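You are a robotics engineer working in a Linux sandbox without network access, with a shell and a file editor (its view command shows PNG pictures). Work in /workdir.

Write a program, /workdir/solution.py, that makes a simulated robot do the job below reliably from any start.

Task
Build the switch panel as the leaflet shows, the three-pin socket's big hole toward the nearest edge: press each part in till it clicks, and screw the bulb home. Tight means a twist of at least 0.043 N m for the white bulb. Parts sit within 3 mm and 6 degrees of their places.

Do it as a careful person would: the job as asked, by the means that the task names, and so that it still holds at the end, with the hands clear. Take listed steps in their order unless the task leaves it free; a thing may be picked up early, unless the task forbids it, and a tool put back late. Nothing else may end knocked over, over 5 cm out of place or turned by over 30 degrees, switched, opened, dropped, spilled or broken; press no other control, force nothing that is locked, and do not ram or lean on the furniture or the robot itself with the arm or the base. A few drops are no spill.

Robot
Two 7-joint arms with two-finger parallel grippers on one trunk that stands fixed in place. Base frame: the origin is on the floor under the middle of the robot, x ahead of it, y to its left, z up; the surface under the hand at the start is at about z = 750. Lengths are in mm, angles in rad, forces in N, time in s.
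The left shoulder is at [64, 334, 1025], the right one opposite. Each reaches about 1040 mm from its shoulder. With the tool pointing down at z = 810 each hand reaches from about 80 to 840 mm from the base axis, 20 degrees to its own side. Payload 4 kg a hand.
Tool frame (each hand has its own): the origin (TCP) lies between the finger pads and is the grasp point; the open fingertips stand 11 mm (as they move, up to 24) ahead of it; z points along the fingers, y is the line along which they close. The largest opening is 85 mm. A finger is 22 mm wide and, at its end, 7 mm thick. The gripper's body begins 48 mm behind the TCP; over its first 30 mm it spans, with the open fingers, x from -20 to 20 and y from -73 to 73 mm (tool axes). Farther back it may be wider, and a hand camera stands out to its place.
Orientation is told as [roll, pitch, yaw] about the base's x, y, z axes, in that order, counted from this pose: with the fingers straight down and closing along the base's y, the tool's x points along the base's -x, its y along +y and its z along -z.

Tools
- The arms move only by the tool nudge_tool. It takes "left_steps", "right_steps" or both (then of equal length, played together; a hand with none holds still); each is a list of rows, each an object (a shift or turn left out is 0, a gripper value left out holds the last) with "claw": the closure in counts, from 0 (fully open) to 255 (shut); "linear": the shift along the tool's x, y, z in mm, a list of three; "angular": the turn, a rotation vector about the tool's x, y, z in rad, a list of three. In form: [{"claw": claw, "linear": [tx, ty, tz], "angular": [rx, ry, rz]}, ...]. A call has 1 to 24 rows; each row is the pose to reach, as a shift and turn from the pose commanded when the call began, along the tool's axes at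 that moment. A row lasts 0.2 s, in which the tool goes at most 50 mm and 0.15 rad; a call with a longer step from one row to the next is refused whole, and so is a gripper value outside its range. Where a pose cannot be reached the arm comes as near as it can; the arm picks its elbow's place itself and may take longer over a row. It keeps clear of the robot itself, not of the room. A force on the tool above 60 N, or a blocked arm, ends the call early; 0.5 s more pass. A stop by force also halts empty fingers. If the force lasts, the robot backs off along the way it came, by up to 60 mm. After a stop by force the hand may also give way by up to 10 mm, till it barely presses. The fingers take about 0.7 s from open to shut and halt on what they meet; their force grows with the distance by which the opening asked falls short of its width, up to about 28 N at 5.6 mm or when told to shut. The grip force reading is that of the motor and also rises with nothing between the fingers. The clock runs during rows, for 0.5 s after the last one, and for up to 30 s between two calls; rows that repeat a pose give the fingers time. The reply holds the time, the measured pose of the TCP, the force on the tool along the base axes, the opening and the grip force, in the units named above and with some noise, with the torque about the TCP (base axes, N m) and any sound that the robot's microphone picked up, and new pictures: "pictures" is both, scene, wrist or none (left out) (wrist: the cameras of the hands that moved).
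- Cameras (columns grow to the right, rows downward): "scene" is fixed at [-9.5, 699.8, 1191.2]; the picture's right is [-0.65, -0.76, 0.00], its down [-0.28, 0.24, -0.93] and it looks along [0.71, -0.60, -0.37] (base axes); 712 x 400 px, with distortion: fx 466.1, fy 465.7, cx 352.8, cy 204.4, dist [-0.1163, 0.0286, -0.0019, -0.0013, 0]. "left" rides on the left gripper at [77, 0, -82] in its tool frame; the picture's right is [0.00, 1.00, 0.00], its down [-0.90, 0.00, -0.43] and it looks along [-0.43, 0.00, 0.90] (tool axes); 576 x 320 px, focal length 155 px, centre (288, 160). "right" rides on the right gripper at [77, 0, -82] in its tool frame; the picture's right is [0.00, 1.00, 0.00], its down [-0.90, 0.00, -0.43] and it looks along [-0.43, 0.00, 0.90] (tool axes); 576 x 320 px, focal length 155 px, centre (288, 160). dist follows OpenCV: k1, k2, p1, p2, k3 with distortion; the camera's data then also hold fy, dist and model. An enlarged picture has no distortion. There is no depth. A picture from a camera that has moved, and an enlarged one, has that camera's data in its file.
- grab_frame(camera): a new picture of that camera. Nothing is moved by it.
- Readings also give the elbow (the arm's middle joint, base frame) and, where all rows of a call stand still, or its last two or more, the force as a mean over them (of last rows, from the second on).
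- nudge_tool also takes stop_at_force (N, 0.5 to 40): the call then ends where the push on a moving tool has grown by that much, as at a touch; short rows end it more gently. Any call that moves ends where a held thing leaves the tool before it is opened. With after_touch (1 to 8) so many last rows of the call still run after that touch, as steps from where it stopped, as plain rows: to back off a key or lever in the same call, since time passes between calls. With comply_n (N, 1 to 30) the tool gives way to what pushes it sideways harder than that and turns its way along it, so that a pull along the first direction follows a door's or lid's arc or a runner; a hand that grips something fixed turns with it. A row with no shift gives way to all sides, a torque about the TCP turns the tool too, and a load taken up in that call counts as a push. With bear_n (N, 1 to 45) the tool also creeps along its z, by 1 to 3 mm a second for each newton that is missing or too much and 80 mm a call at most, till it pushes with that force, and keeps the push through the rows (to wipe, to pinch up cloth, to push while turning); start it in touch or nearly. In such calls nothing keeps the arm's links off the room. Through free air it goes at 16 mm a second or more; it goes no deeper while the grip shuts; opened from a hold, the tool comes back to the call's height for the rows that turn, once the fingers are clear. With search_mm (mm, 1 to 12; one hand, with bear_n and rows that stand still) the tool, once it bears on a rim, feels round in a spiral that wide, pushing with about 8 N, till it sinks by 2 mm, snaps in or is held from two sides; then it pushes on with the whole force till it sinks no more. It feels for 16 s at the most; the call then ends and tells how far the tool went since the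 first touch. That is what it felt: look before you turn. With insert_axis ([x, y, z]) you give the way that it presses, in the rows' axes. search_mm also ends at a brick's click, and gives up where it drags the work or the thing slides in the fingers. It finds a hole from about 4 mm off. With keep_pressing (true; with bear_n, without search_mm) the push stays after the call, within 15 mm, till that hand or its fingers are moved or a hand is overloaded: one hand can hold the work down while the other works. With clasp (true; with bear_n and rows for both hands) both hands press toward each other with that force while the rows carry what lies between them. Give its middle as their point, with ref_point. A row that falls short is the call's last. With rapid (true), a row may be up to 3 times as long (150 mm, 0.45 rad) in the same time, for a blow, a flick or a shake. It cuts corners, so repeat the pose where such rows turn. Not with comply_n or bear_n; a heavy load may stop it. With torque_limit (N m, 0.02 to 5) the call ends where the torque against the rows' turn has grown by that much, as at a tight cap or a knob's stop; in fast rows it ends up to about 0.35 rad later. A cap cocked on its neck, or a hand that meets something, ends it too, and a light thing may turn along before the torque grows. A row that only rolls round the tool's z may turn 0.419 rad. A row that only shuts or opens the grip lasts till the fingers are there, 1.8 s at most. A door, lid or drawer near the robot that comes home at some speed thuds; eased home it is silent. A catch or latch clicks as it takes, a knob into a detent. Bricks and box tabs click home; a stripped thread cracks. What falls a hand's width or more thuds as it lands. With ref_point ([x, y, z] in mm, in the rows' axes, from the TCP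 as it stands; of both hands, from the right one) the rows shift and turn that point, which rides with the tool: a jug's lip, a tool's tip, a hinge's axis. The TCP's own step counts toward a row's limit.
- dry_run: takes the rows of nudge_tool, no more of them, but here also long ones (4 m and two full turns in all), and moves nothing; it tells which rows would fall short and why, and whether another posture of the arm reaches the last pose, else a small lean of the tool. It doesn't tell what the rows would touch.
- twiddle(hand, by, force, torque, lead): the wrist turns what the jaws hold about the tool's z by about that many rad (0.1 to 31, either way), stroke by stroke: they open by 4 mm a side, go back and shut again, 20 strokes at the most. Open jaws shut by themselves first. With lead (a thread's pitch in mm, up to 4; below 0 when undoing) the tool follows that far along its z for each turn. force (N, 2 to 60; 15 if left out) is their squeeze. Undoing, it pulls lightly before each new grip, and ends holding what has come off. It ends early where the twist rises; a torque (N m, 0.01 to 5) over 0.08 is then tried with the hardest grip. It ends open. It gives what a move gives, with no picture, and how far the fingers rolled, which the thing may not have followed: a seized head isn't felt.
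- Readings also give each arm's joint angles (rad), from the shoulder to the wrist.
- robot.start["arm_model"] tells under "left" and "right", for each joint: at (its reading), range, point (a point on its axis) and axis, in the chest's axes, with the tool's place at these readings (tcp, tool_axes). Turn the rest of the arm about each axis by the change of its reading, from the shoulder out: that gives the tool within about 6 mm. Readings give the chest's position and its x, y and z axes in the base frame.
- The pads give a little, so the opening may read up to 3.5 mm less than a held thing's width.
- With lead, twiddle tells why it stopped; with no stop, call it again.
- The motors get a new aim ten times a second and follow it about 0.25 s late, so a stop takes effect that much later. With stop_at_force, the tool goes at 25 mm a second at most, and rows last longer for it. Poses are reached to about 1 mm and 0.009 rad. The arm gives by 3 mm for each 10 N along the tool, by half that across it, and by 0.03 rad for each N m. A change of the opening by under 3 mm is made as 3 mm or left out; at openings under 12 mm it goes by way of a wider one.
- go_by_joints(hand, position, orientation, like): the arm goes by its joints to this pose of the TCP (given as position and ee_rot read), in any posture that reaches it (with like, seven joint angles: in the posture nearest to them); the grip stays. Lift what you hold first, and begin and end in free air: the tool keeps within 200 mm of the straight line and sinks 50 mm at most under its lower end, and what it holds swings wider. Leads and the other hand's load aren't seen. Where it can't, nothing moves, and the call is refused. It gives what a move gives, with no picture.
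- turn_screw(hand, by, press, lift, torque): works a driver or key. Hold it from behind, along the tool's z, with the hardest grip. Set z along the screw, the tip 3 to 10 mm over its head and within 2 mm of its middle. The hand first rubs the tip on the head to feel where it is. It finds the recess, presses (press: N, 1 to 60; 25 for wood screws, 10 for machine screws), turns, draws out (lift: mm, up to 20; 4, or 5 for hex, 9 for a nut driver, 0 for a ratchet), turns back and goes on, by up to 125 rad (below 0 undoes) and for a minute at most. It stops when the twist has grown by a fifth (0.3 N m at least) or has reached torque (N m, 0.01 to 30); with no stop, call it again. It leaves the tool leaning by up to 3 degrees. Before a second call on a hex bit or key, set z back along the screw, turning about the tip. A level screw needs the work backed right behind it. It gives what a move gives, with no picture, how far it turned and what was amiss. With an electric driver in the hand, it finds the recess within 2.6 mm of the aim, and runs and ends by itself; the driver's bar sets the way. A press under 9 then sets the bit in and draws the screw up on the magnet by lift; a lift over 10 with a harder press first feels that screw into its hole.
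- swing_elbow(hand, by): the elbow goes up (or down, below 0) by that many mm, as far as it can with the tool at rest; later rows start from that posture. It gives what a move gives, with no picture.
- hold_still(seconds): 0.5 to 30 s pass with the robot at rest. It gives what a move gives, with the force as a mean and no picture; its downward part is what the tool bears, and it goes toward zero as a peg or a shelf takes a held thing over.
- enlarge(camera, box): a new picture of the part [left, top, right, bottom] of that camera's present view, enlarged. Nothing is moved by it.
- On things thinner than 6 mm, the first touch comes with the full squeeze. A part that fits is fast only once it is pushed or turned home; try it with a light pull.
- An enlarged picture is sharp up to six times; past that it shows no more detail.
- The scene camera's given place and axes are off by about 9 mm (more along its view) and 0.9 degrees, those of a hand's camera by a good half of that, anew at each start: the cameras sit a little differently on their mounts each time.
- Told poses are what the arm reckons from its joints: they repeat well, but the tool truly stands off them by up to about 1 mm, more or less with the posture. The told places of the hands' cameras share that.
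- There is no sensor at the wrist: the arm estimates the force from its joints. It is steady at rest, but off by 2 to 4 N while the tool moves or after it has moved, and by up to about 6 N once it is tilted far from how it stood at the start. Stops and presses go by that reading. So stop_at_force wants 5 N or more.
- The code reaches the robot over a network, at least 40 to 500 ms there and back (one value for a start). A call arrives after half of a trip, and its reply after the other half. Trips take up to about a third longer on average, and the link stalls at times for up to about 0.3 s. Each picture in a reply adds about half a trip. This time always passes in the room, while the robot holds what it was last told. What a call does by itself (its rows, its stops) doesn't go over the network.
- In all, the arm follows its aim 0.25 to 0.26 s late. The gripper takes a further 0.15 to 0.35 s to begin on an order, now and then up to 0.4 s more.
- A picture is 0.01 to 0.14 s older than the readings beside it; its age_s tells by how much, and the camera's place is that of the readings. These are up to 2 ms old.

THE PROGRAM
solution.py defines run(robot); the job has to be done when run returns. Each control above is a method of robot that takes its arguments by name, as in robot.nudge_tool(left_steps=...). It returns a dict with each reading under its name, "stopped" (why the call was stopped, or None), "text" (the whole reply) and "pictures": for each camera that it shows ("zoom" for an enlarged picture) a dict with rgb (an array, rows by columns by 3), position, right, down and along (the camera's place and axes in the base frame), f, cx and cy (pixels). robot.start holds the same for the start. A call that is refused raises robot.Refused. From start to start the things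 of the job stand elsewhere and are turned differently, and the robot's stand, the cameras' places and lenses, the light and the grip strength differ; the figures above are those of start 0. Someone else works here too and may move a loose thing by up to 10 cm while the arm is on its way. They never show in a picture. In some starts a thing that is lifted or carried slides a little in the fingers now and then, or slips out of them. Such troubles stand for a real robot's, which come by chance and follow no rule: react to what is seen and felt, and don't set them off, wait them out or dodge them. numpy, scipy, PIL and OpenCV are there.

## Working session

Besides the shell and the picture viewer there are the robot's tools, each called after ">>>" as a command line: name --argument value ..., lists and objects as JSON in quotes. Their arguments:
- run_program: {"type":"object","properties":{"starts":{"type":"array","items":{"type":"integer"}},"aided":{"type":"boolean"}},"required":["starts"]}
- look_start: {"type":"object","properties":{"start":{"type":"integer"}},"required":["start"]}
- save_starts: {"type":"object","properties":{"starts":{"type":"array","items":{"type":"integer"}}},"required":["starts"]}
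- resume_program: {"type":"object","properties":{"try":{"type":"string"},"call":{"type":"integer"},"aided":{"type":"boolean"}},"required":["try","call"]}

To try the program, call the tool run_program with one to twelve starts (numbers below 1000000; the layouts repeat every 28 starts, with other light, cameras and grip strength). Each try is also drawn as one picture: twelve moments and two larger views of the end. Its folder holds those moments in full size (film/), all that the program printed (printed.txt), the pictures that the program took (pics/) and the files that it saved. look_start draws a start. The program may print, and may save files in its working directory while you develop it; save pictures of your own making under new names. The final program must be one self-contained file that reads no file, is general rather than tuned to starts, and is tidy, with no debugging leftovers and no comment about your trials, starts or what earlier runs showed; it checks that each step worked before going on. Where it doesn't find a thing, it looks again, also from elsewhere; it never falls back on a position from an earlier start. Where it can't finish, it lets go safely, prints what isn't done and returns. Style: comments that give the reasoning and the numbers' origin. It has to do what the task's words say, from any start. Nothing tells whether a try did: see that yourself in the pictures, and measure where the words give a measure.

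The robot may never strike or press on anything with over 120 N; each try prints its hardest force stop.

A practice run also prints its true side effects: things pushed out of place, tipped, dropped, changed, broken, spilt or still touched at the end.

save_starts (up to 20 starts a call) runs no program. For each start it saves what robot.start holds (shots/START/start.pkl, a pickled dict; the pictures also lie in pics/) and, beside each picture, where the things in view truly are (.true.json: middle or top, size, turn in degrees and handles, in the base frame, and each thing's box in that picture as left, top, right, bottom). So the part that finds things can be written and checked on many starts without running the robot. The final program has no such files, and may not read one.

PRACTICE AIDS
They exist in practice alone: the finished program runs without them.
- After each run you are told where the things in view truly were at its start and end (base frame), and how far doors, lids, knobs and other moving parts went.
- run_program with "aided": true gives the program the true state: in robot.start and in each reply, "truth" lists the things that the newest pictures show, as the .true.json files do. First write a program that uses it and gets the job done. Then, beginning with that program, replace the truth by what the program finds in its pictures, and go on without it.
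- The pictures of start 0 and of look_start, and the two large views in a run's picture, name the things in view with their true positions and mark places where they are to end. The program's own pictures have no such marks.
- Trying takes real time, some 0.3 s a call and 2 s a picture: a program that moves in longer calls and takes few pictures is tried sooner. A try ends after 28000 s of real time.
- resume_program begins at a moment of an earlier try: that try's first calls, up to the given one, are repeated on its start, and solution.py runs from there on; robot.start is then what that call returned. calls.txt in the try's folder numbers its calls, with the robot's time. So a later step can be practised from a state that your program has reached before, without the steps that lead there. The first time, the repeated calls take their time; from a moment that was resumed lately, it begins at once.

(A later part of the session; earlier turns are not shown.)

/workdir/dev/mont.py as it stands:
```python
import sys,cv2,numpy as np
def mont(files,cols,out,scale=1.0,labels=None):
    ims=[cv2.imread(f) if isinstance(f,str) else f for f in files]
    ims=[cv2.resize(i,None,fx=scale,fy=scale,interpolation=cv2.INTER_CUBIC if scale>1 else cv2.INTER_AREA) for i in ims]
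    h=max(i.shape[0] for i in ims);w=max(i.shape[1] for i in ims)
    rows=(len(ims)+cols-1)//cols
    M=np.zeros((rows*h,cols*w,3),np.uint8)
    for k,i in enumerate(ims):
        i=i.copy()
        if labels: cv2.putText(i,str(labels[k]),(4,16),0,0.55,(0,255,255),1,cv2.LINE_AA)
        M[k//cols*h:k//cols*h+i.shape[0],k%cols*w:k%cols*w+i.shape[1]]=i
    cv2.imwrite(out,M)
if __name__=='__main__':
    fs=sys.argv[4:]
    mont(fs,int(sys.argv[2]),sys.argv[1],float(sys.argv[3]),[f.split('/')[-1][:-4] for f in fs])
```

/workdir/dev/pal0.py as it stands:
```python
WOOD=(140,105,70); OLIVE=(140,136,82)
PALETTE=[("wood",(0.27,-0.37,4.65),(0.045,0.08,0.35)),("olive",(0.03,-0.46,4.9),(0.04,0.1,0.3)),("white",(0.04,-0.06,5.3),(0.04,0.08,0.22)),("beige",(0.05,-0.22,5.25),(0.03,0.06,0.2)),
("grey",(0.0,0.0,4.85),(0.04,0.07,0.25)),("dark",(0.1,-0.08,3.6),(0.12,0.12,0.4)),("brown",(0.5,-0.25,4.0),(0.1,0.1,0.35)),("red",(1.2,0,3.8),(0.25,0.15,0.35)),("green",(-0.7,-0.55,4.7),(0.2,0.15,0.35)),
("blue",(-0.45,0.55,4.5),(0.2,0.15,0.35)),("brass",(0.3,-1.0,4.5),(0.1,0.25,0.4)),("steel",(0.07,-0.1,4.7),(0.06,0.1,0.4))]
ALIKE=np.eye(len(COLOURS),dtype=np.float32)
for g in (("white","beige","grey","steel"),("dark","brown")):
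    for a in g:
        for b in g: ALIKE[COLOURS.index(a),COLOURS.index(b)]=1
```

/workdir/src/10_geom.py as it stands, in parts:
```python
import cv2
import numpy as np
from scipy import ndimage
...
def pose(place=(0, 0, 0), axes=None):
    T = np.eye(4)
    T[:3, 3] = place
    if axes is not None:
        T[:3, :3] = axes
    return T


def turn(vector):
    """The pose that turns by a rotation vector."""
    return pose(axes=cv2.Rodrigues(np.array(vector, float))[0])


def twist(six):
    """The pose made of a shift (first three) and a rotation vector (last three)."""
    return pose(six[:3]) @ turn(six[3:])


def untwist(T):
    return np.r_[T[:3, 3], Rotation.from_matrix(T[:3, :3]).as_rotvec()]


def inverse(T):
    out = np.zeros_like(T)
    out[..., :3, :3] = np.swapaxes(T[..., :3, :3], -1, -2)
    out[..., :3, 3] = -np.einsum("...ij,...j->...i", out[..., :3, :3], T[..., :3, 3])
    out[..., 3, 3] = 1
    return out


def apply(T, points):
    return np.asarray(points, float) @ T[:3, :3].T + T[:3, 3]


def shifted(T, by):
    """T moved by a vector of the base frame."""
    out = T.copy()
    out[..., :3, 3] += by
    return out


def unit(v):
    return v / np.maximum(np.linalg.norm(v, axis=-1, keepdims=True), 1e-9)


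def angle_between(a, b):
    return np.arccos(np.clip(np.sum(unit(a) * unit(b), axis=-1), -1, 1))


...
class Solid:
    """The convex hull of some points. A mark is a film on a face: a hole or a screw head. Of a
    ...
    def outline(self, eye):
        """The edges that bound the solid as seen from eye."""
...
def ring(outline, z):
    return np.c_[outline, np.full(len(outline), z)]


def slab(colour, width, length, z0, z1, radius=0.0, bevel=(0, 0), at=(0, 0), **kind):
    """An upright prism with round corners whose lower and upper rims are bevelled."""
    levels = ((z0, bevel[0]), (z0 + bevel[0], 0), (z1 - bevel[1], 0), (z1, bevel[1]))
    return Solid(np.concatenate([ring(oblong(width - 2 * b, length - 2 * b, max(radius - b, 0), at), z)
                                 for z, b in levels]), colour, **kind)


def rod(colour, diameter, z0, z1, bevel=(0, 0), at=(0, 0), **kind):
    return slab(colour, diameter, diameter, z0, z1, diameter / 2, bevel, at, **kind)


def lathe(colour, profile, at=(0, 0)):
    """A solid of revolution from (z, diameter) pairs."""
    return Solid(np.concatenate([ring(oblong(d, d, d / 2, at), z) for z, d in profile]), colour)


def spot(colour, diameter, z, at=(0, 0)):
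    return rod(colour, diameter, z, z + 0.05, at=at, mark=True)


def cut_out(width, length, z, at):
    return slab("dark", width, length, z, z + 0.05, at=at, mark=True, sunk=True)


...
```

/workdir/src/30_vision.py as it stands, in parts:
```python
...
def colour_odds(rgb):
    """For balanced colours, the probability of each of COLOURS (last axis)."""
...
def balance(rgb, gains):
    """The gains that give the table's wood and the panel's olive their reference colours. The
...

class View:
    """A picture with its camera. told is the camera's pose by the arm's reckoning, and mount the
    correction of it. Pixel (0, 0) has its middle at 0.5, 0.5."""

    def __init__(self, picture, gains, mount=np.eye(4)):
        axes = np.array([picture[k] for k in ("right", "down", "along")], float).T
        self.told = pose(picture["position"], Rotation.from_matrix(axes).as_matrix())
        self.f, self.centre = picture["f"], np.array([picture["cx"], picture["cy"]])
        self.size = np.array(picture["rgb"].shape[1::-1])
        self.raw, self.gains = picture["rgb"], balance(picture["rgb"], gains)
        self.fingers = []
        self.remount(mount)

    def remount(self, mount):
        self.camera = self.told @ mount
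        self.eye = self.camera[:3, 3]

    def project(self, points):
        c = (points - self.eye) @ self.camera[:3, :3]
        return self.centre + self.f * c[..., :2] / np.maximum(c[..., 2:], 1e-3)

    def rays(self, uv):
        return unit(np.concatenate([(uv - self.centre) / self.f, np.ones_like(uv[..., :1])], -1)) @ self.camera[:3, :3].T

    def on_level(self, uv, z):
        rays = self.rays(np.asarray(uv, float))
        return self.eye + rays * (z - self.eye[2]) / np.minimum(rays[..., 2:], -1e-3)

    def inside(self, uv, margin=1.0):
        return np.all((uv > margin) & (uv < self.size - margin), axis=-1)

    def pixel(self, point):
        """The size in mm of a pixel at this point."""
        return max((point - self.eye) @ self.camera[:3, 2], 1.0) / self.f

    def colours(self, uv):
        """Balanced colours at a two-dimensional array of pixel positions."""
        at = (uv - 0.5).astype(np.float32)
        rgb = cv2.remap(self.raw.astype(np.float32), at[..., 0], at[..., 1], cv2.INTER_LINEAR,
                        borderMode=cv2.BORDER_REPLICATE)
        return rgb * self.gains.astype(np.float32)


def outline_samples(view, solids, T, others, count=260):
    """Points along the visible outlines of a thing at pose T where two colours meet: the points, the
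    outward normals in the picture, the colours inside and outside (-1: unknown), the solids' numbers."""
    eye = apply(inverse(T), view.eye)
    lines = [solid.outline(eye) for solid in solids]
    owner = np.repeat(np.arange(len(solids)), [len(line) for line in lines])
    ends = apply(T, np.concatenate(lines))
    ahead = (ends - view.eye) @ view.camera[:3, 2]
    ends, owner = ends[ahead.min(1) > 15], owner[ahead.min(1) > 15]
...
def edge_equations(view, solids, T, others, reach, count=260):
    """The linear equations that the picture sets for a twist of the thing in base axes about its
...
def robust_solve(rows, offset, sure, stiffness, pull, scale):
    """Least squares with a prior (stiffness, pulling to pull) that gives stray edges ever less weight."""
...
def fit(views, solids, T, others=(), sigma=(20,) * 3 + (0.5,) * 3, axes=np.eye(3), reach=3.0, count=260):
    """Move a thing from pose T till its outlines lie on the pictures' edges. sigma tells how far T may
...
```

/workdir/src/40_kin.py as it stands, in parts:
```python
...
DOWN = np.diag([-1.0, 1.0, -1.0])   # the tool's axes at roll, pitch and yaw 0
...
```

View /workdir/view/a.png

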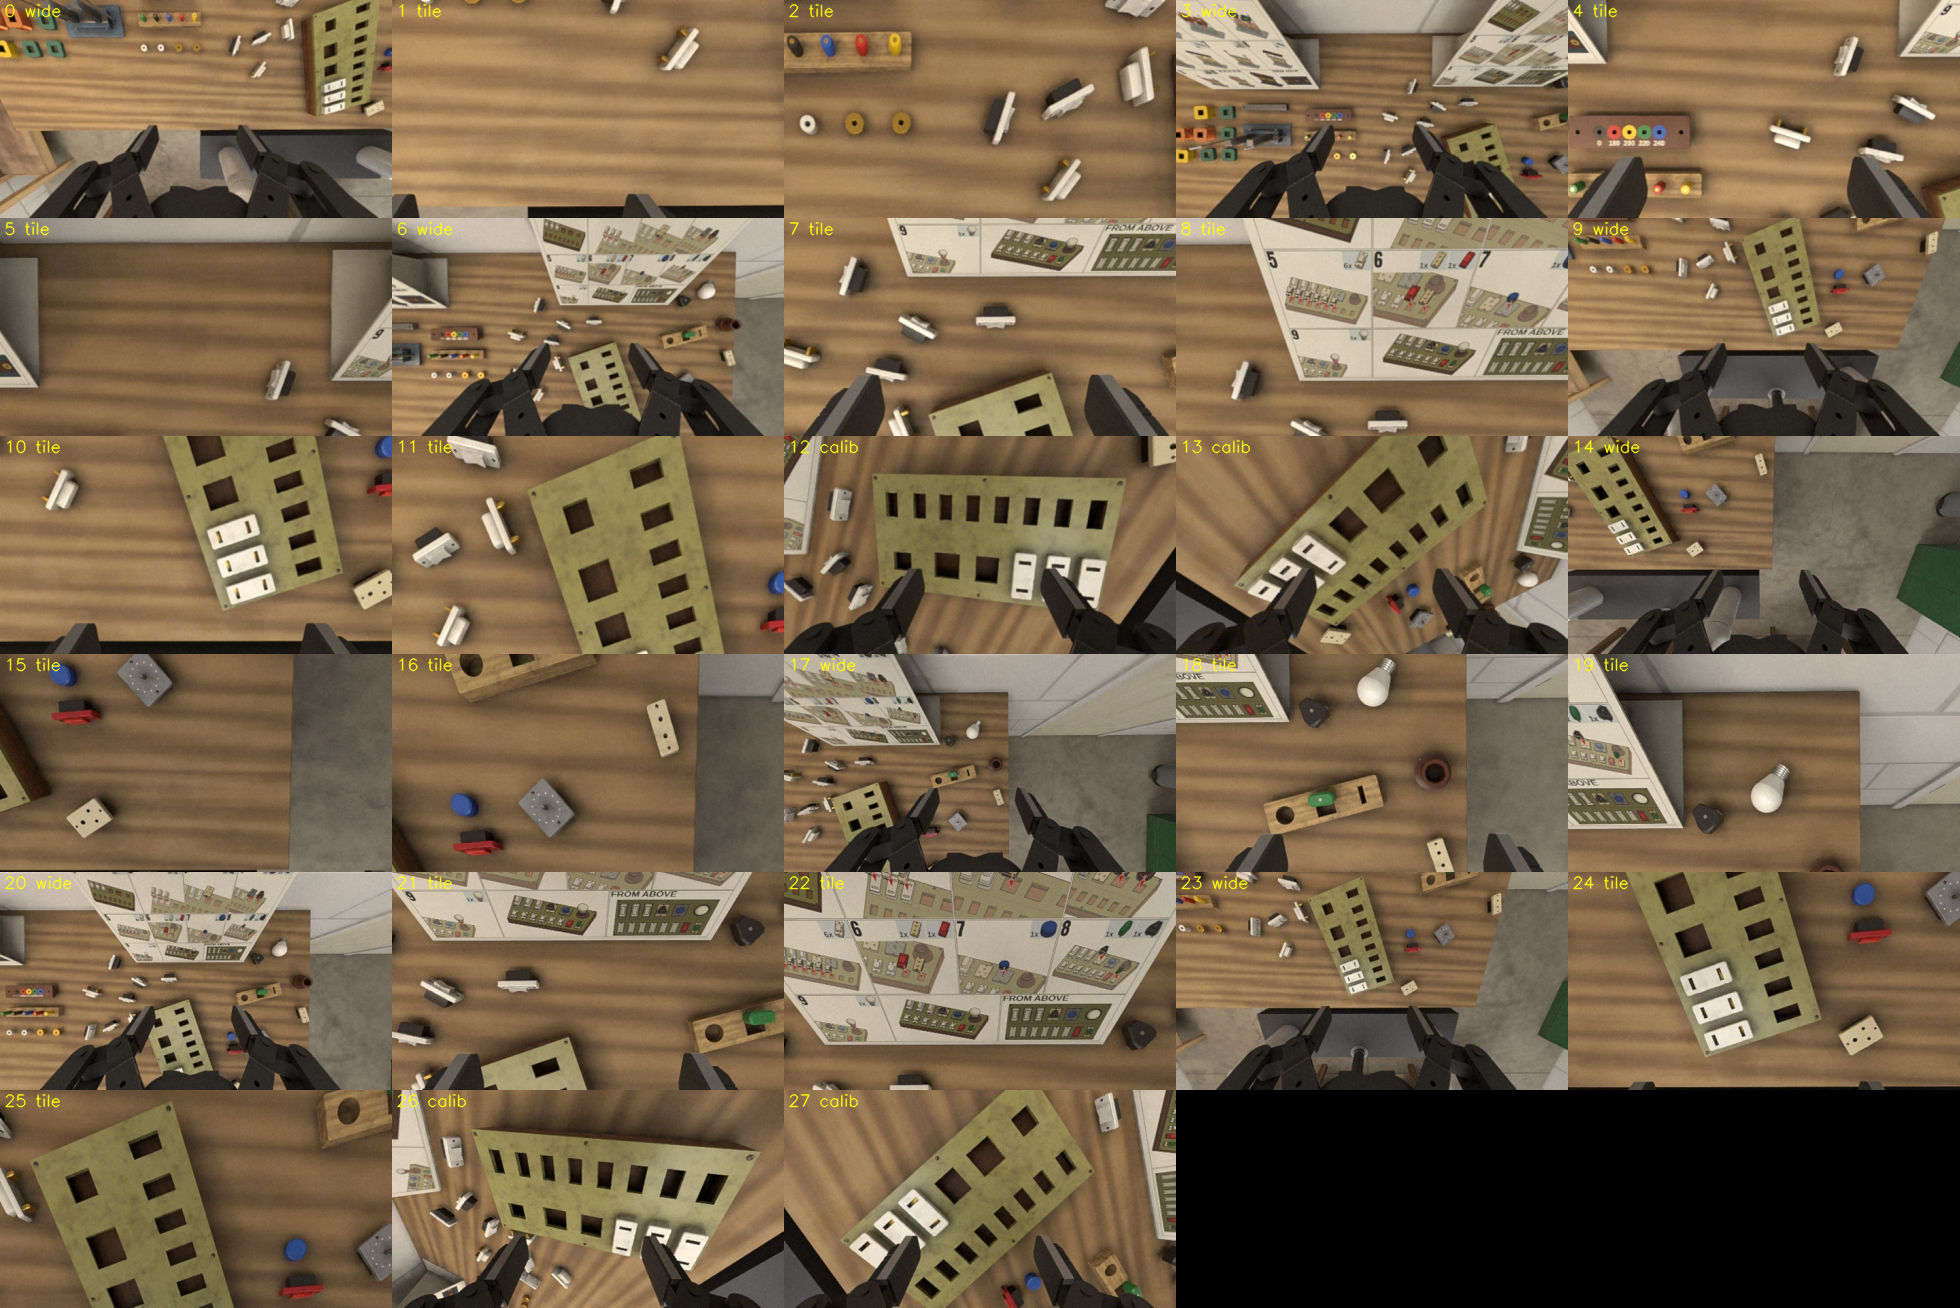

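View /workdir/view/b.png

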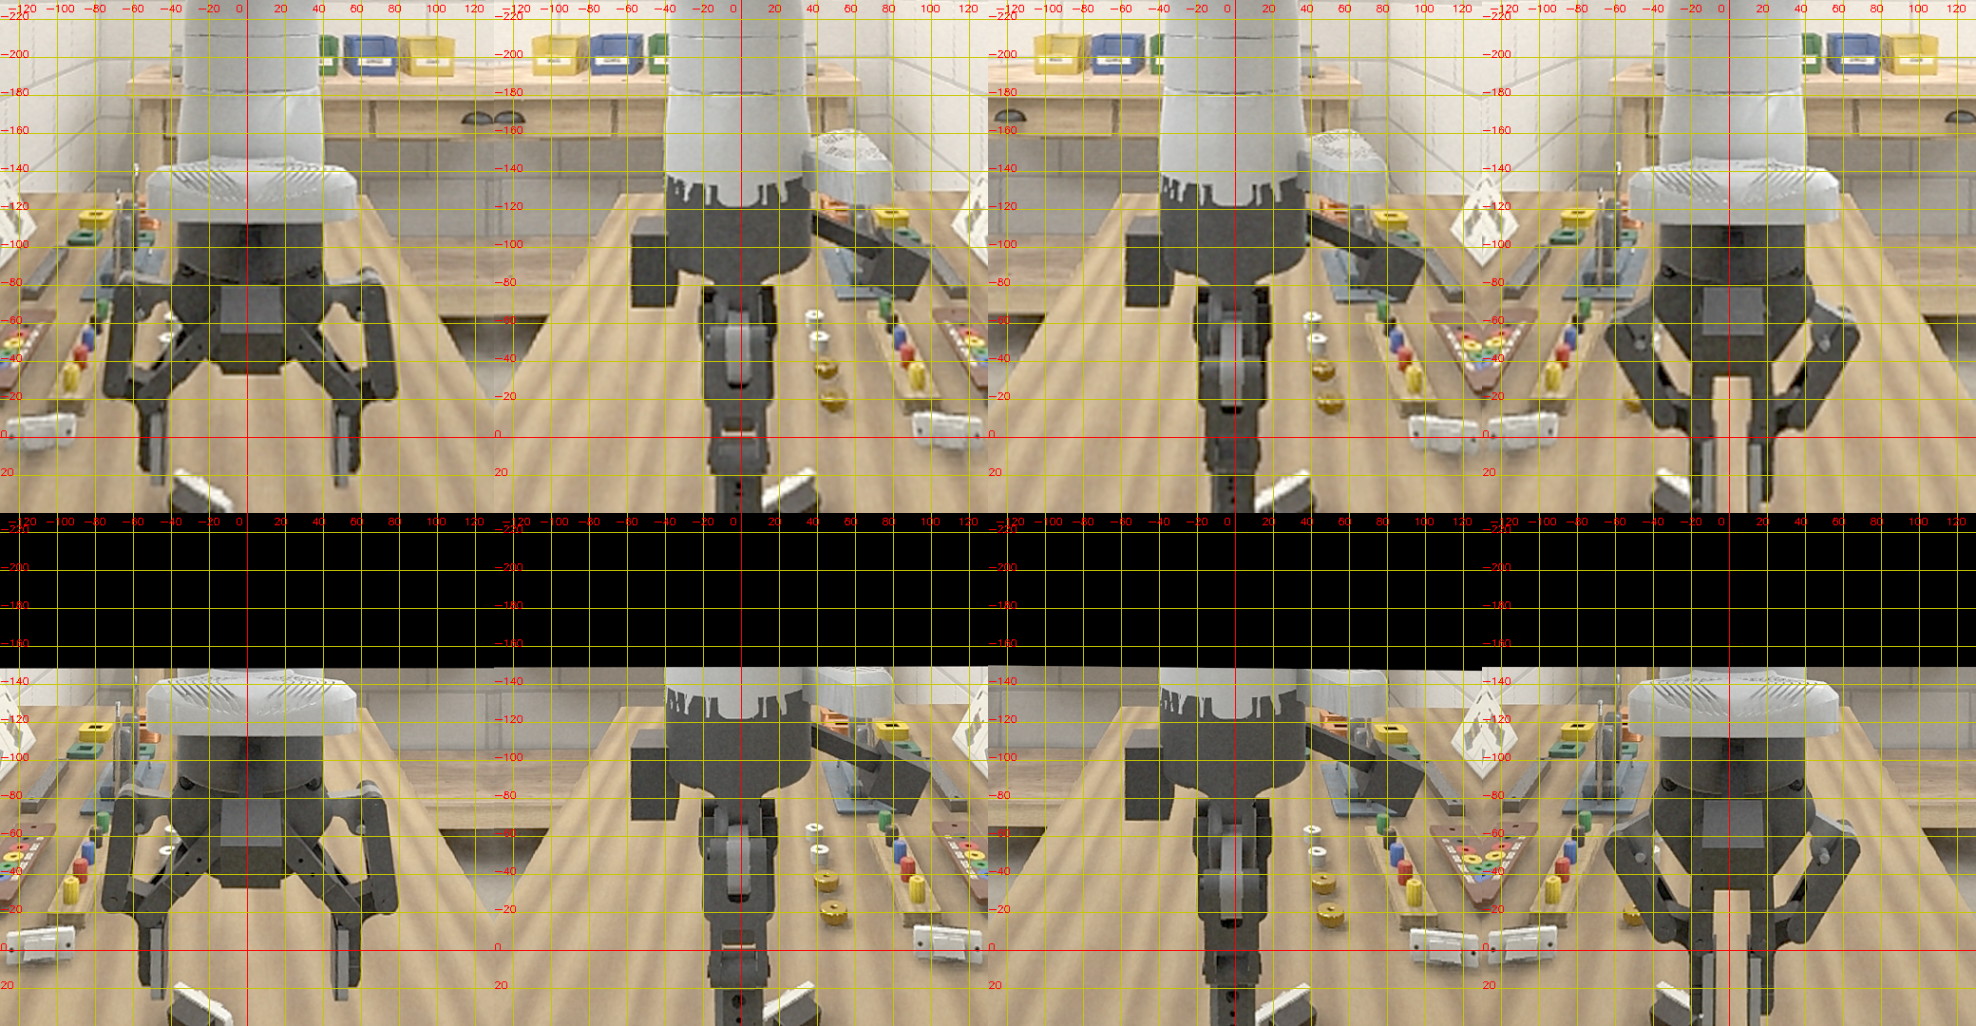

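```bash
cd /workdir && cat > src/20_models.py <<'EOF'

# ----------------------------------------------------------------------------------------------
# The kit and the gripper. All sizes were measured in the hand cameras' pictures.
# ----------------------------------------------------------------------------------------------

PAD = 11.0          # half a finger's width
PANEL_HEIGHT = 42.0


def tip(opening):
    """How far the fingertips stand ahead of the TCP: they swing on links 57.5 mm long."""
    return np.sqrt(57.5 ** 2 - (opening / 2 - 5.7) ** 2) - 33


def claw(opening):
    """The closure in counts that gives this opening."""
    return int(np.interp(opening, [0, 28.1, 58.1, 85.2], [228, 170, 80, 0]))


def gripper_boxes(opening):
    """Boxes (low corner, high corner) round the fingers, and round the rest of the hand, in the tool's frame."""
    half, t = opening / 2, tip(opening)
    finger = [((-PAD, half, t - 38), (PAD, half + 7.5, t)), ((-PAD, half, t - 45), (PAD, half + 14, t - 8))]
    links = [((-15, half, t - 62), (15, half + 34, t - 44)), ((-20, 15, -100), (20, 75, -52))]
    finger, links = ([box for low, high in boxes for box in (
        (low, high), ((low[0], -high[1], low[2]), (high[0], -low[1], high[2])))] for boxes in (finger, links))
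    palm, wrist = ((-20, -40, -100), (20, 40, -48)), ((-38, -38, -340), (38, 38, -97))
    fittings = [((62, -15, -122), (92, 15, -85)), ((-58, -15, -128), (-36, 15, -83)), ((35, -46, -176), (79, 46, -137))]
    return np.array(finger, float), np.array(links + [palm, wrist] + fittings, float)


def box_points(low, high, spacing):
    """Points on a box's faces."""
    grid = np.stack(np.meshgrid(*(np.linspace(a, b, 1 + int(np.ceil((b - a) / spacing))) for a, b in zip(low, high))), -1)
    return grid[np.any((grid == low) | (grid == high), axis=-1)]


@lru_cache(None)
def gripper_points(opening):
    fingers, rest = gripper_boxes(opening)
    return (np.concatenate([box_points(*box, 11) for box in fingers]).astype(np.float32),
            np.concatenate([box_points(*box, 27) for box in rest]).astype(np.float32))


@lru_cache(None)
def gripper_solids(opening):
    """The parts of the hand that its own camera sees: fingers, links and palm."""
    fingers, rest = gripper_boxes(opening)
    return [Solid(box_points(low - 0.5, high + 0.5, 200), "dark") for low, high in (*fingers, *rest[:5])]


def grips(centre, closing, width, depths, leans, floor=-np.inf, cost=0.0):
    """Ways to hold a part at centre with the fingers closing along one direction: the tool leans about
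    that line (degrees from the part's -z, or from its -x), with the camera on either side, and the tips
    reach some depths past the centre. No finger may go under the part's level floor."""
    closing = np.array(closing, float)
    for lean, depth, side in product(np.radians(leans), depths, (1, -1)):
        along = apply(turn(closing * lean), -X if closing[2] else -Z)
        axes = np.array([np.cross(side * closing, along), side * closing, along]).T
        lowest = centre[2] + depth * along[2] - PAD * abs(axes[2, 0])
        if lowest >= floor:
            yield Grip(pose(centre + along * (depth - tip(width)), axes), width, lowest,
                       cost + 0.08 * (max(depths) - depth))


def round_grips(z, width, depths, leans, floor=-np.inf, cost=0.0, turns=range(0, 180, 15)):
    for a in np.radians(turns):
        yield from grips((0, 0, z), (-np.sin(a), np.cos(a), 0), width, depths, leans, floor, cost)


def resting(solids, up):
    """The pose of a part on a top at level 0, with this direction of it upward."""
    axis = np.cross(up, Z) if up[0] or up[1] else Y
    T = turn(unit(axis) * angle_between(np.array(up, float), Z))
    points = apply(T, np.concatenate([solid.points for solid in solids]))
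    return shifted(T, -np.r_[(points.min(0) + points.max(0))[:2] / 2, points[:, 2].min()])


Grip = namedtuple("Grip", "pose width lowest cost")


class Kind:
    """A kind of part. Its origin is the middle of the face that it is seated on, with z out of the panel
    and y along its length. It looks the same after 1 / turns of a turn, and goes depth mm into its place.
    It can be set down with one of the directions steady upward, and may also have fallen on one of other.
    presses are (level, direction, opening) for the fingertips that push it home."""

    def __init__(self, name, solids, turns, depth, steady, other, holds, presses):
        self.name, self.solids, self.turns, self.depth = name, solids, turns, depth
        self.colour = solids[0].colour
        self.points = np.concatenate([solid.points for solid in solids])
        self.middle = (self.points.min(0) + self.points.max(0)) / 2
        self.steady = [resting(solids, up) for up in steady]
        self.rests = self.steady + [resting(solids, up) for up in other]
        self.grips = list(chain(*holds))
        # A leaning finger presses with its corner, so that is what goes over the part's middle.
        self.presses = [Grip(shifted(g.pose, np.sign(round(g.pose[2, 0], 3)) * PAD * g.pose[:3, 0]), opening, level, 0.0)
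                        for level, direction, opening in presses
                        for g in grips((0, 0, level), direction, opening, [0], range(-50, 51, 10))]


ANY, FROM_ABOVE, ACROSS = range(0, 360, 10), range(-40, 41, 10), (*range(-40, 41, 10), *range(140, 221, 10))


def module(name, colour, width, body, fittings, turns=2, top=8.0):
    """A plate 57 mm long with two screws, on a dark body that snaps into the panel. On its side it rests
    on the plate's edge and the body's."""
    solids = [slab(colour, width, 57, 0, 8, 2.7, (0.8, 0.8)), slab("dark", *body, -16, 0, 1, (2, 0)),
              *(spot("dark", 4.5, 8.2, (0, y)) for y in (-23.5, 23.5)), *fittings]
    side, end = (1, 0, (width - body[0]) / 28), (0, 1, (57 - body[1]) / 28)
    holds = [grips((0, 0, 4), Y, 57, (3.2, 6), ANY), grips((0, 0, 4), X, width, (1, 3.2, 6), ANY, cost=0.1)]
    presses = [(8, Y, 36), (top, X, 0) if width < 45 else (8, X, 24)]
    if width < 45:
        holds.append(grips((0, 0, top / 2 - 8), Z, top + 16, [3], ACROSS, cost=0.6))
    ends = [end] if turns == 2 else [end, (0, -1, end[2]), (-1, 0, side[2])]
    return Kind(name, solids, turns, 16, [Z, side], [-Z, *ends], holds, presses)


def pin(diameter, at):
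    return lathe("brass", [(-13, 0.3 * diameter), (-13 + 0.15 * diameter, 0.72 * diameter),
                           (-13 + diameter / 2, diameter), (0, diameter)], at)


def black_body():
    def rim(z, inset):
        half = np.array([(8, 20), (18, -2), (18, -13), (13, -18)]) - inset * np.array([(.7, 1), (1, .2), (1, -.4), (.4, -1)])
        return ring(np.r_[half, half * (-1, 1)], z)
    return Solid(np.r_[rim(0, 1.2), rim(1.2, 0), rim(18.5, 0), rim(21, 2.5)], "dark")


SMALL_PINS, BIG_PIN = ((-9.5, -8), (9.5, -8)), (0, 11)
SWITCH = module("white switch", "white", 24, (18.5, 35.4), [slab("white", 14, 25, 8, 13.8)], top=13.5)
LAMP = module("red indicator", "red", 24, (18.5, 35.4), [slab("red", 16, 27, 8, 13, 2, (0, 1))], top=13)
TWO_PIN = module("two-pin socket", "beige", 24, (18.5, 35.4), [spot("dark", 5.7, 8, (0, y)) for y in (-9.5, 9.5)])
THREE_PIN = module("three-pin socket", "beige", 40, (33.8, 39.8),
                   [spot("dark", 7.6, 8, BIG_PIN), *(spot("dark", 5.6, 8, at) for at in SMALL_PINS)], turns=1)
REGULATOR = module("fan regulator", "grey", 48, (39.7, 39.7), [rod("steel", 5.6, 8, 19, (0, 1))])
FUSE = Kind("fuse", [slab("white", 24, 60, 0, 9, 3, (1.6, 1.6)), slab("white", 16.5, 38, 9, 23, 4.4, (1.7, 1.7)),
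                     *(slab("brass", 15, 4.3, -11, 0, 0, (1.4, 0), (0, y)) for y in (-20, 20))],
            2, 11, [Z, X], [-Z, (1, 0, -0.27)],
            [grips((0, 0, 4.5), Y, 60, (3.5, 6), ANY), grips((0, 0, 17), X, 16.5, (2, 5), FROM_ABOVE, 10, 0.2),
             grips((0, 0, 11.5), Z, 23, [3], ACROSS, cost=0.8)], [(23, X, 0), (23, Y, 0)])
HOLDER = Kind("batten holder", [rod("brown", 54, 0, 9, (1, 1)), slab("dark", 29.2, 29.2, -16, 0, 1, (2, 0)),
                                rod("brown", 38, 9, 28, (0, 1)), spot("dark", 29, 28)],
              4, 16, [Z], [-Z, (1, 0, -0.42), (1, 0, 0.8)],
              [round_grips(19, 38, (2, 6), FROM_ABOVE, 10), round_grips(4.5, 54, [5], range(50, 311, 20), cost=0.5)],
              [(28, X, 25), (28, Y, 25)])
KNOB = Kind("blue knob", [rod("blue", 28, 0, 17, (0.3, 2.3))], 24, 9, [Z, X], [-Z],
            [round_grips(8, 28, [3], FROM_ABOVE), round_grips(8, 28, [3], range(50, 311, 20), turns=[0, 90])],
            [(17, X, 0), (17, Y, 0)])
GREEN_PLUG = Kind("green plug", [slab("green", 18, 36, 0, 22, 9, (2.6, 2.6)), pin(4.9, (0, -9.5)), pin(4.9, (0, 9.5))],
                  2, 13, [X], [Z, -Z],
                  [grips((0, 0, 11), Y, 36, (2, 5), ANY), grips((0, 0, 11), X, 18, [5], ANY),
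                   round_grips(11, 35, [2], ACROSS + tuple(range(50, 140, 10)) + tuple(range(230, 320, 10)),
                               cost=0.6, turns=[-18, 18])], [(22, X, 0), (22, Y, 0)])
BLACK_PLUG = Kind("black plug", [black_body(), spot("white", 5, 21.2), pin(7, BIG_PIN), *(pin(4.9, at) for at in SMALL_PINS)],
                  1, 13, [Z, Y], [-Z, X, -X, (0.91, -0.41, 0), (-0.91, -0.41, 0)],
                  [grips((0, 1, 11), Y, 38, [5], ANY), grips((0, -5, 11), X, 36, [5], ANY, cost=0.1)],
                  [(21, X, 0), (21, Y, 0)])
BULB_MIDDLE = 51.0   # from the tip of its cap to the middle of its ball
BULB = Kind("bulb", [lathe("white", [(20.7, 25.7)] + [(BULB_MIDDLE + 22.5 * np.sin(a), 45 * np.cos(a))
                                                      for a in np.radians(np.arange(-30, 90, 10))]),
                     lathe("steel", [(0, 14), (3, 25.6), (20.7, 25.6)])],
            24, 10, [(1, 0, 0.21)], [], [round_grips(BULB_MIDDLE, 45, [9], ANY)], [])

# The leaflet's steps in their order: each part with its place in the panel's frame, whose origin is the
# middle of the top. The big hole of the three-pin socket is its +y, toward the near long edge.
UPPER_ROW, LOWER_ROW = 42, -46
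STEPS = [[(FUSE, (x, UPPER_ROW, 13)) for x in (-146, -104, -62)],
         [(THREE_PIN, (-10, UPPER_ROW, 0))],
         [(HOLDER, (126, UPPER_ROW, 0)), (REGULATOR, (52, UPPER_ROW, 0))],
         [(SWITCH, (x, LOWER_ROW, 0)) for x in range(-145, 56, 40)],
         [(TWO_PIN, (140, LOWER_ROW, 0)), (LAMP, (95, LOWER_ROW, 0))],
         [(KNOB, (52, UPPER_ROW, 9))],
         [(GREEN_PLUG, (140, LOWER_ROW, 8)), (BLACK_PLUG, (-10, UPPER_ROW, 8))],
         [(BULB, (126, UPPER_ROW, 18))]]
KIT = [kind for step in STEPS for kind, _ in step]
CUT_OUTS = {SWITCH: (19.4, 36.2), LAMP: (19.4, 36.2), TWO_PIN: (19.4, 36.2), THREE_PIN: (34.6, 40.6),
            REGULATOR: (40.5, 40.5), HOLDER: (30, 30)}
PANEL = [slab("olive", 340, 180, -7, 0, 1), slab("brown", 340, 180, -PANEL_HEIGHT, -7, 1),
         *(cut_out(*CUT_OUTS[kind], 0, at[:2]) for kind, at in chain(*STEPS) if kind in CUT_OUTS),
         *(slab("white", 27.8, 65.8, 0, 13, 3, (0, 1), at[:2]) for _, at in STEPS[0]),
         *(slab("dark", 16.1, 5.2, 13, 13.05, at=(at[0], at[1] + y), mark=True) for _, at in STEPS[0] for y in (-20, 20))]
EOF
python3 - <<'EOF'
import re
p='/workdir/src/10_geom.py';s=open(p).read()
s=s.replace("import cv2\n","from collections import namedtuple\nfrom functools import lru_cache\nfrom itertools import chain, product\n\nimport cv2\n",1)
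open(p,'w').write(s)
EOF
cat > src/25_colours.py <<'EOF'

COLOURS = ["wood", "olive", "white", "beige", "grey", "steel", "dark", "brown", "red", "green", "blue", "brass"]
EOF
cat dev/pal0.py >> src/25_colours.py
cat > src/35_find.py <<'EOF'


# ----------------------------------------------------------------------------------------------
# Finding the panel and the parts
# ----------------------------------------------------------------------------------------------

def ground_grid(middle, half, cell, z):
    """Points (rows along y, columns along x) of a level square."""
    steps = np.arange(-half, half + 1) * cell
    x, y = np.meshgrid(middle[0] + steps, middle[1] + steps)
    return np.stack([x, y, np.full_like(x, z)], -1)


def paint(canvas, solids, T, eye, to_pixels, value):
    """Draw a thing's solids, which are stacked along its z, from far to near."""
    height = apply(inverse(T), eye)[2]
    for solid in sorted(solids, key=lambda s: -abs(s.centre[2] - height)):
        corners = np.clip(to_pixels(apply(T, solid.points)) * 8, -80000, 80000).astype(np.int32)
        cv2.fillConvexPoly(canvas, cv2.convexHull(corners), value(solid), shift=3)


def find_panel(views, level):
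    """The panel is the largest olive patch that the pictures agree on at the level of its top."""
    grid = ground_grid((600, 0), 150, 4.0, level)
    odds, seen = zip(*(view.odds_at(grid) for view in views))
    olive = sum(o[..., COLOURS.index("olive")] * s for o, s in zip(odds, seen)) / np.maximum(sum(seen), 1)
    patches, count = ndimage.label(ndimage.binary_opening(olive > 0.5))
    for number in 1 + np.argsort(-np.bincount(patches.ravel())[1:])[:3]:
        middle, size, angle = cv2.minAreaRect(grid[patches == number][:, :2].astype(np.float32))
        if abs(max(size) - 340) > 50 or abs(min(size) - 180) > 50:
            continue
        angle = np.radians(angle + 90 * (size[1] > size[0]))
        best = max(views, key=lambda view: view.shows(np.array([(*middle, level)]) + [(x, y, 0) for x, y in product(
            (-120, 0, 120), repeat=2)]).sum() - view.pixel(np.array((*middle, level))))
        fits = [fit([best], PANEL, pose((*middle, level)) @ turn(Z * a), sigma=(20, 20, 8, .02, .02, .1), reach=16)
                for a in (angle, angle + np.pi)]
        T, quality = max(fits, key=lambda f: f[1])
        if quality > 0.45:
            return pose((*T[:2, 3], level)) @ turn(Z * np.arctan2(T[1, 0], T[0, 0]))
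    return None


def calibrate(views, T, others=()):
    """The hand cameras sit some 5 mm and 0.5 degrees off their told poses. From each camera's views of the
    panel, which lies flat, find these errors (the mounts) together with the panel's pose."""
    start, mounts = T, [np.eye(4) for _ in views]
    stiffness = 10 * np.diag(np.array([50, 50, 2, 1e-4, 1e-4, 1] + ([4] * 3 + [0.01] * 3) * len(views)) ** -2.0)
    for reach in (18, 10, 5, 3, 3):
        equations = []
        for hand, view in ((hand, view) for hand, own in enumerate(views) for view in own):
            pixels = max(3.0, reach / view.pixel(T[:3, 3]))
            rows, offset, sure = edge_equations(view, PANEL, T, others, pixels, 400)
            moment = rows[:, 3:] + np.cross(T[:3, 3] - view.eye, rows[:, :3])
            full = np.c_[rows, np.zeros((len(rows), 6 * len(views)))]
            full[:, 6 * hand + 6:6 * hand + 12] = -np.c_[rows[:, :3] @ view.camera[:3, :3], moment @ view.camera[:3, :3]]
            equations.append((full, offset, sure))
        pull = np.concatenate([start[:3, 3] - T[:3, 3], np.zeros(3), *(-untwist(mount) for mount in mounts)])
        step = robust_solve(*(np.concatenate(a) for a in zip(*equations)), stiffness, pull, max(0.8, reach / 5))
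        T = pose(T[:3, 3] + step[:3], turn(step[3:6])[:3, :3] @ T[:3, :3])
        for hand, own in enumerate(views):
            mounts[hand] = mounts[hand] @ twist(step[6 * hand + 6:6 * hand + 12])
            for view in own:
                view.remount(mounts[hand])
    return T, mounts


def blobs(view, colour, known, level):
    """The places of part-sized patches of about this colour that no known thing accounts for."""
    alike = ALIKE[COLOURS.index(colour)] > 0.3
    explained = cv2.dilate(np.append(alike, False)[view.expected(known)].astype(np.uint8), np.ones((9, 9)))
    mask = (view.odds() @ alike > 0.5) & (explained == 0) & ~view.hidden()
    mask = cv2.morphologyEx(mask.astype(np.uint8), cv2.MORPH_OPEN, np.ones((3, 3)))
    _, patches, stats, middles = cv2.connectedComponentsWithStats(mask)
    for number in range(1, len(stats)):
        place = view.on_level(middles[number] + 0.5, level)
        area = stats[number, cv2.CC_STAT_AREA] * view.pixel(place) ** 2
        if 130 < area < 7000:
            yield place
        if 2200 < area < 7000:   # it may be two parts in touch
            uv = np.argwhere(patches == number)[:, ::-1] + 0.5
            along = (uv - uv.mean(0)) @ np.linalg.svd(uv - uv.mean(0), full_matrices=False)[2][0]
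            yield from (view.on_level(uv[side * along > 0].mean(0), level) for side in (1, -1))


def match(view, kind, poses, slack):
    """Slide a part from each pose along the table, by up to slack mm, to where its colours are like the
    picture's. The score is the share of it that is alike, less what spills over its outline."""
    cell, half = 1.6, 30
    middle = apply(poses[0], kind.middle)
    free = int(slack / cell)
    odds, seen = view.odds_at(ground_grid(middle, half + free, cell, middle[2]))
    colours = list(dict.fromkeys(COLOURS.index(solid.colour) for solid in kind.solids))
    alike = np.where(seen[..., None], odds @ ALIKE[colours].T, 0.3).astype(np.float32)

    def to_pixels(points):
        flat = view.eye + (points - view.eye) * ((middle[2] - view.eye[2]) / (points[:, 2:] - view.eye[2]))
        return (flat - middle)[:, :2] / cell + half

    out = []
    for T in poses:
        canvas = np.zeros((2 * half + 1,) * 2, np.uint8)
        paint(canvas, kind.solids, T, view.eye, to_pixels, lambda s: 1 + colours.index(COLOURS.index(s.colour)))
        template = (canvas[..., None] == 1 + np.arange(len(colours))).astype(np.float32)
        template[..., 0] -= (cv2.dilate(canvas, np.ones((7, 7))) > 0) & (canvas == 0)
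        _, score, _, at = cv2.minMaxLoc(cv2.matchTemplate(alike, template, cv2.TM_CCORR))
        out.append((score / np.count_nonzero(canvas), shifted(T, ((at[0] - free) * cell, (at[1] - free) * cell, 0))))
    return out


def best_views(views, place, count=3):
    """The sharpest and steepest views of a place, each from another standpoint."""
    around = place + 32 * np.array([X, -X, Y, -Y, 0 * X])
    chosen = []
    for view in sorted(views, key=lambda view: view.pixel(place) / max(unit(view.eye - place)[2], 0.1) ** 2
                       + 0.6 * np.sum(~view.shows(around))):
        if view.shows(around).sum() > 3 and all(np.linalg.norm(view.eye - other.eye) > 60 for other in chosen):
            chosen.append(view)
    return chosen[:count]


def explain(views, kinds, place, known, table):
    """The ways in which one of some kinds of part may lie at a place: (score, kind, pose) triples."""
    views = best_views(views, place)
    if not views:
        return []
    guesses = []
    for kind in kinds:
        for rest in kind.rests:
            turns = 24 // kind.turns if abs(rest[2, 2]) > 0.999 else 24
            base = pose((*place[:2], table))
            found = match(views[0], kind, [base @ turn(Z * k * np.pi / 12) @ rest for k in range(turns)], 19)
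            guesses += [(score, kind, T) for score, T in sorted(found, key=lambda f: -f[0])[:2]]
    guesses.sort(key=lambda g: -g[0])

    def likeness(kind, T):
        return np.mean([match(view, kind, [T], 2)[0][0] for view in views])

    out = []
    for score, kind, T in guesses[:6]:
        if score < max(0.25, 0.7 * guesses[0][0]):
            break
        # It may lie on something. Then it is nearer along the first view's ray, as the other views tell.
        rise = 0
        if len(views) > 1 and likeness(kind, T) < 0.75 * score:
            ray = views[0].eye - apply(T, kind.middle)
            rise = max(range(0, 70, 7), key=lambda h: likeness(kind, shifted(T, ray * h / ray[2])) + 0.04 * (h == 0))
            T = shifted(T, ray * rise / ray[2])
        sigma = (6, 6, 6, .15, .15, .3) if rise else (6, 6, 1, .02, .02, .3)
        T, quality = fit(views, kind.solids, T, known, sigma, reach=5, count=120)
        out.append((quality * max(likeness(kind, T), 0), kind, T))
    return out


def find_parts(views, wanted, known, table):
    """The best (kind, pose) pairs, at most one for each entry of wanted, among the things not known."""
    families = {}
    for kind in dict.fromkeys(wanted):
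        families.setdefault(tuple(ALIKE[COLOURS.index(kind.colour)] > 0.3), []).append(kind)
    guesses = []
    for kinds in families.values():
        places = []
        for view in sorted(views, key=lambda view: -view.f):
            for place in blobs(view, kinds[0].colour, known, table + 14):
                if in_reach(place) and all(np.linalg.norm(place - other) > 17 for other in places):
                    places.append(place)
                    guesses += explain(views, kinds, place, known, table)
    found, wanted = [], list(wanted)
    for score, kind, T in sorted(guesses, key=lambda g: -g[0]):
        middle = apply(T, kind.middle)
        if score > 0.25 and kind in wanted and all(np.linalg.norm(middle - apply(U, k.middle)) > 26 for k, U, _ in found):
            wanted.remove(kind)
            found.append((kind, T, score))
    return found


def in_reach(place):
    """An arm reaches 1040 mm from its shoulder, which is 275 mm over the table."""
    return place[0] > 180 and np.hypot(place[0] - 64, abs(place[1]) - 334) < 1000 and abs(place[1]) < 680
EOF
python3 - <<'EOF'
p='/workdir/src/30_vision.py';s=open(p).read()
old=s[s.index("class View:"):s.index("    def remount(self")]
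new='''class View:
    """A picture of a hand's camera. told is the camera's pose by the arm's reckoning, mount the correction
    of it, and lens its told pose in the tool's frame. Pixel (0, 0) has its middle at 0.5, 0.5."""

    def __init__(self, picture, gains, lens, mount, opening):
        self.told = camera_pose(picture)
        self.tool = self.told @ inverse(lens)
        self.f, self.centre = picture["f"], np.array([picture["cx"], picture["cy"]])
        self.size = np.array(picture["rgb"].shape[1::-1])
        self.gains = balance(picture["rgb"], gains)
        self.rgb = picture["rgb"] * self.gains.astype(np.float32)
        self.fingers = [(gripper_solids(round(opening)), self.tool)]
        self._odds = None
        self.remount(mount)

'''
s=s.replace(old,new)
s=s.replace('''        self.eye = self.camera[:3, 3]
''','''        self.eye, self._hidden = self.camera[:3, 3], None
''')
old=s[s.index("    def colours(self, uv):"):s.index("def outline_samples")]
new='''    def odds(self):
        if self._odds is None:
            self._odds = colour_odds(cv2.GaussianBlur(self.rgb, (0, 0), 0.7)).astype(np.float16)
        return self._odds

    def expected(self, things):
        """The numbers of the colours that some things would show in this picture, and -1 elsewhere."""
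        canvas = np.full(self.size[::-1], -1, np.int16)
        for solids, T in things:
            paint(canvas, solids, T, self.eye, lambda points: self.project(points) - 0.5,
                  lambda solid: COLOURS.index(solid.colour))
        return canvas

    def hidden(self):
        """Where the hand is in the way."""
        if self._hidden is None:
            self._hidden = self.expected(self.fingers) >= 0
        return self._hidden

    def shows(self, points):
        uv = self.project(points)
        return self.inside(uv) & ~at_pixels(self.hidden(), uv)

    def odds_at(self, points):
        """The colours' odds at some points, and whether the picture shows these."""
        return at_pixels(self.odds(), self.project(points)).astype(np.float32), self.shows(points)

    def colours(self, uv):
        """Colours at a two-dimensional array of pixel positions."""
        at = (uv - 0.5).astype(np.float32)
        return cv2.remap(self.rgb, at[..., 0], at[..., 1], cv2.INTER_LINEAR, borderMode=cv2.BORDER_REPLICATE)


'''
s=s.replace(old,new)
s=s.replace('''class View:''','''def camera_pose(picture):
    axes = np.array([picture[k] for k in ("right", "down", "along")], float).T
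    return pose(picture["position"], Rotation.from_matrix(axes).as_matrix())


def at_pixels(image, uv):
    at = np.clip(uv, 0, np.array(image.shape[1::-1]) - 1).astype(int)
    return image[at[..., 1], at[..., 0]]


class View:''')
open(p,'w').write(s)
EOF
cat > dev/lib.py <<'EOF'
import sys,pickle,time,glob,json
sys.path.insert(0,'/workdir/dev')
for f in sorted(glob.glob('/workdir/src/*.py')): exec(compile(open(f).read(),f,'exec'))
from mont import mont
np.set_printoptions(precision=2,suppress=True,linewidth=170)
NAMES={'white switch':SWITCH,'porcelain fuse':FUSE,'red indicator':LAMP,'two-pin socket':TWO_PIN,'three-pin socket':THREE_PIN,'fan regulator':REGULATOR,'batten holder':HOLDER,'blue knob':KNOB}
def rpy2T(p,r): return pose(p,Rotation.from_euler('xyz',r).as_matrix()@DOWN)
def truth_of(n):
    out={}
    for c in('left','right','scene'):
        for t in json.load(open(f'/workdir/shots/{n%28}/pics/000_{c}.true.json'))['things']: out[tuple(t['centre'])]=t
    return list(out.values())
def overlay(view,items,scale=1):
    im=cv2.resize(np.clip(view.rgb,0,255).astype('u1')[...,::-1],None,fx=scale,fy=scale,interpolation=cv2.INTER_CUBIC)
    for i,(solids,T) in enumerate(items):
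        s=outline_samples(view,solids,T,items[:i]+items[i+1:],300)
        if s is None: continue
        for u in view.project(s[0])*scale: cv2.circle(im,(int(u[0]*16-8),int(u[1]*16-8)),8,(255,0,255),-1,cv2.LINE_AA,4)
    return im
def load(path):
    L,st=pickle.load(open(path,'rb'));V={'left':[],'right':[]}
    for l in L:
        if l[0]=='grip': continue
        h=l[1];lens=inverse(rpy2T(st[h+'_position'],st[h+'_ee_rot']))@camera_pose(st['pictures'][h])
        v=View(l[3],V[h][-1].gains if V[h] else np.ones(3),lens,np.eye(4),l[2][1]);v.name=l[0];V[h].append(v)
    return V,st
EOF
cat > dev/d1.py <<'EOF'
exec(open('/workdir/dev/lib.py').read())
for path in sys.argv[1:]:
    n=int(path.split('start')[1].split('/')[0]);t=time.time()
    V,st=load(path+'/log.pkl');views=V['left']+V['right'];tr=truth_of(n)
    P=find_panel(views,792.);t1=time.time()
    P,M=calibrate([V['left'],V['right']],P);t2=time.time()
    print(n,P[:3,3],np.degrees(np.arctan2(P[1,0],P[0,0])).round(2),[x['centre'] for x in tr if 'box' in x['name']],[untwist(m)*[1,1,1,1e3,1e3,1e3] for m in M])
    F=find_parts([v for v in views if v.name!='wide'],KIT,[(PANEL,P)],P[2,3]-42)
    print('time',t1-t,t2-t1,time.time()-t2,len(F))
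    for k,T,s in F:
        c=apply(T,k.middle);d=[np.linalg.norm(c-x['centre']) for x in tr if NAMES.get(x['name']) is k]
        print('  ',k.name,round(s,2),c,T[2,:3],round(min(d),1) if d else '')
    items=[(PANEL,P)]+[(k.solids,T) for k,T,s in F]
    mont([overlay(v,items) for v in views if v.name=='tile'],4,f'view/a{n}.png',.85)
EOF
python3 dev/d1.py runs/011_start27 runs/011_start0
```

```text
27 [461.19  -6.48 790.45] 18.9 [[461.0, -7.0, 777.0]] [array([ 0.65,  3.47,  2.22, -5.34, -8.81,  0.4 ]), array([ 2.43, -4.6 ,  0.55, 10.67, -0.82,  0.92])]
time 4.073964834213257 0.5260684490203857 76.30374908447266 17
   fuse 0.77 [565.75 175.64 760.9 ] [ 1. -0.  0.] 1.4
   blue knob 0.76 [ 499.89 -201.94  756.92] [ 0. -0.  1.] 1.1
   bulb 0.72 [ 845.02 -384.93  767.93] [0.98 0.   0.2 ] 
   white switch 0.7 [729.13  39.18 759.31] [0.98 0.   0.19] 2.9
   fuse 0.7 [444.17 256.06 760.62] [ 1. -0. -0.] 1.8
   fuse 0.67 [675.85 336.22 760.68] [ 1. -0.  0.] 2.0
   white switch 0.67 [544.19 265.66 760.13] [ 0.98 -0.    0.19] 2.3
   fan regulator 0.63 [ 494.22 -319.24  765.81] [-0.  0.  1.] 1.2
   red indicator 0.63 [ 451.1  -213.26  759.75] [ 0.98 -0.    0.19] 2.3
   white switch 0.6 [788.17 249.76 760.52] [ 0.98 -0.    0.19] 2.0
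   white switch 0.59 [523.16 348.55 760.27] [0.98 0.   0.19] 2.1
   white switch 0.58 [ 587.06 -474.74  763.39] [-0.  0.  1.] 532.7
   green plug 0.52 [ 676.33 -303.53  766.03] [ 0. -0.  1.] 
   white switch 0.51 [651.14 199.16 760.39] [0.98 0.   0.19] 2.0
   batten holder 0.46 [ 713.88 -463.77  770.47] [0. 0. 1.] 1.8
   three-pin socket 0.36 [ 297.64 -212.71  760.38] [0. 0. 1.] 1.9
   black plug 0.34 [ 803.11 -291.8   765.52] [ 0. -0.  1.] 
0 [698.17  60.56 792.5 ] -89.94 [[698.0, 60.0, 777.0]] [array([-3.05, -4.56, -4.07, -7.29,  1.96,  2.05]), array([-4.9 ,  4.56,  3.06, -2.76,  0.25, 10.82])]
time 3.5884687900543213 0.5785629749298096 73.82086443901062 8
   blue knob 0.71 [ 872.55 -224.61  758.76] [0. 0. 1.] 1.0
   fan regulator 0.67 [539.92  73.52 767.83] [-0.  0.  1.] 1.0
   bulb 0.65 [565.92 -52.22 769.55] [ 0.98 -0.    0.2 ] 
   red indicator 0.63 [ 401.53 -236.49  762.02] [0.98 0.   0.19] 0.7
   fuse 0.51 [ 604.41 -320.01  767.44] [ 0. -0.  1.] 435.3
   three-pin socket 0.48 [ 672.45 -196.83  762.48] [0. 0. 1.] 0.7
   green plug 0.44 [ 528.36 -184.24  759.15] [ 1. -0.  0.] 
   batten holder 0.33 [ 598.82 -167.28  772.41] [-0.  0.  1.] 0.9
```

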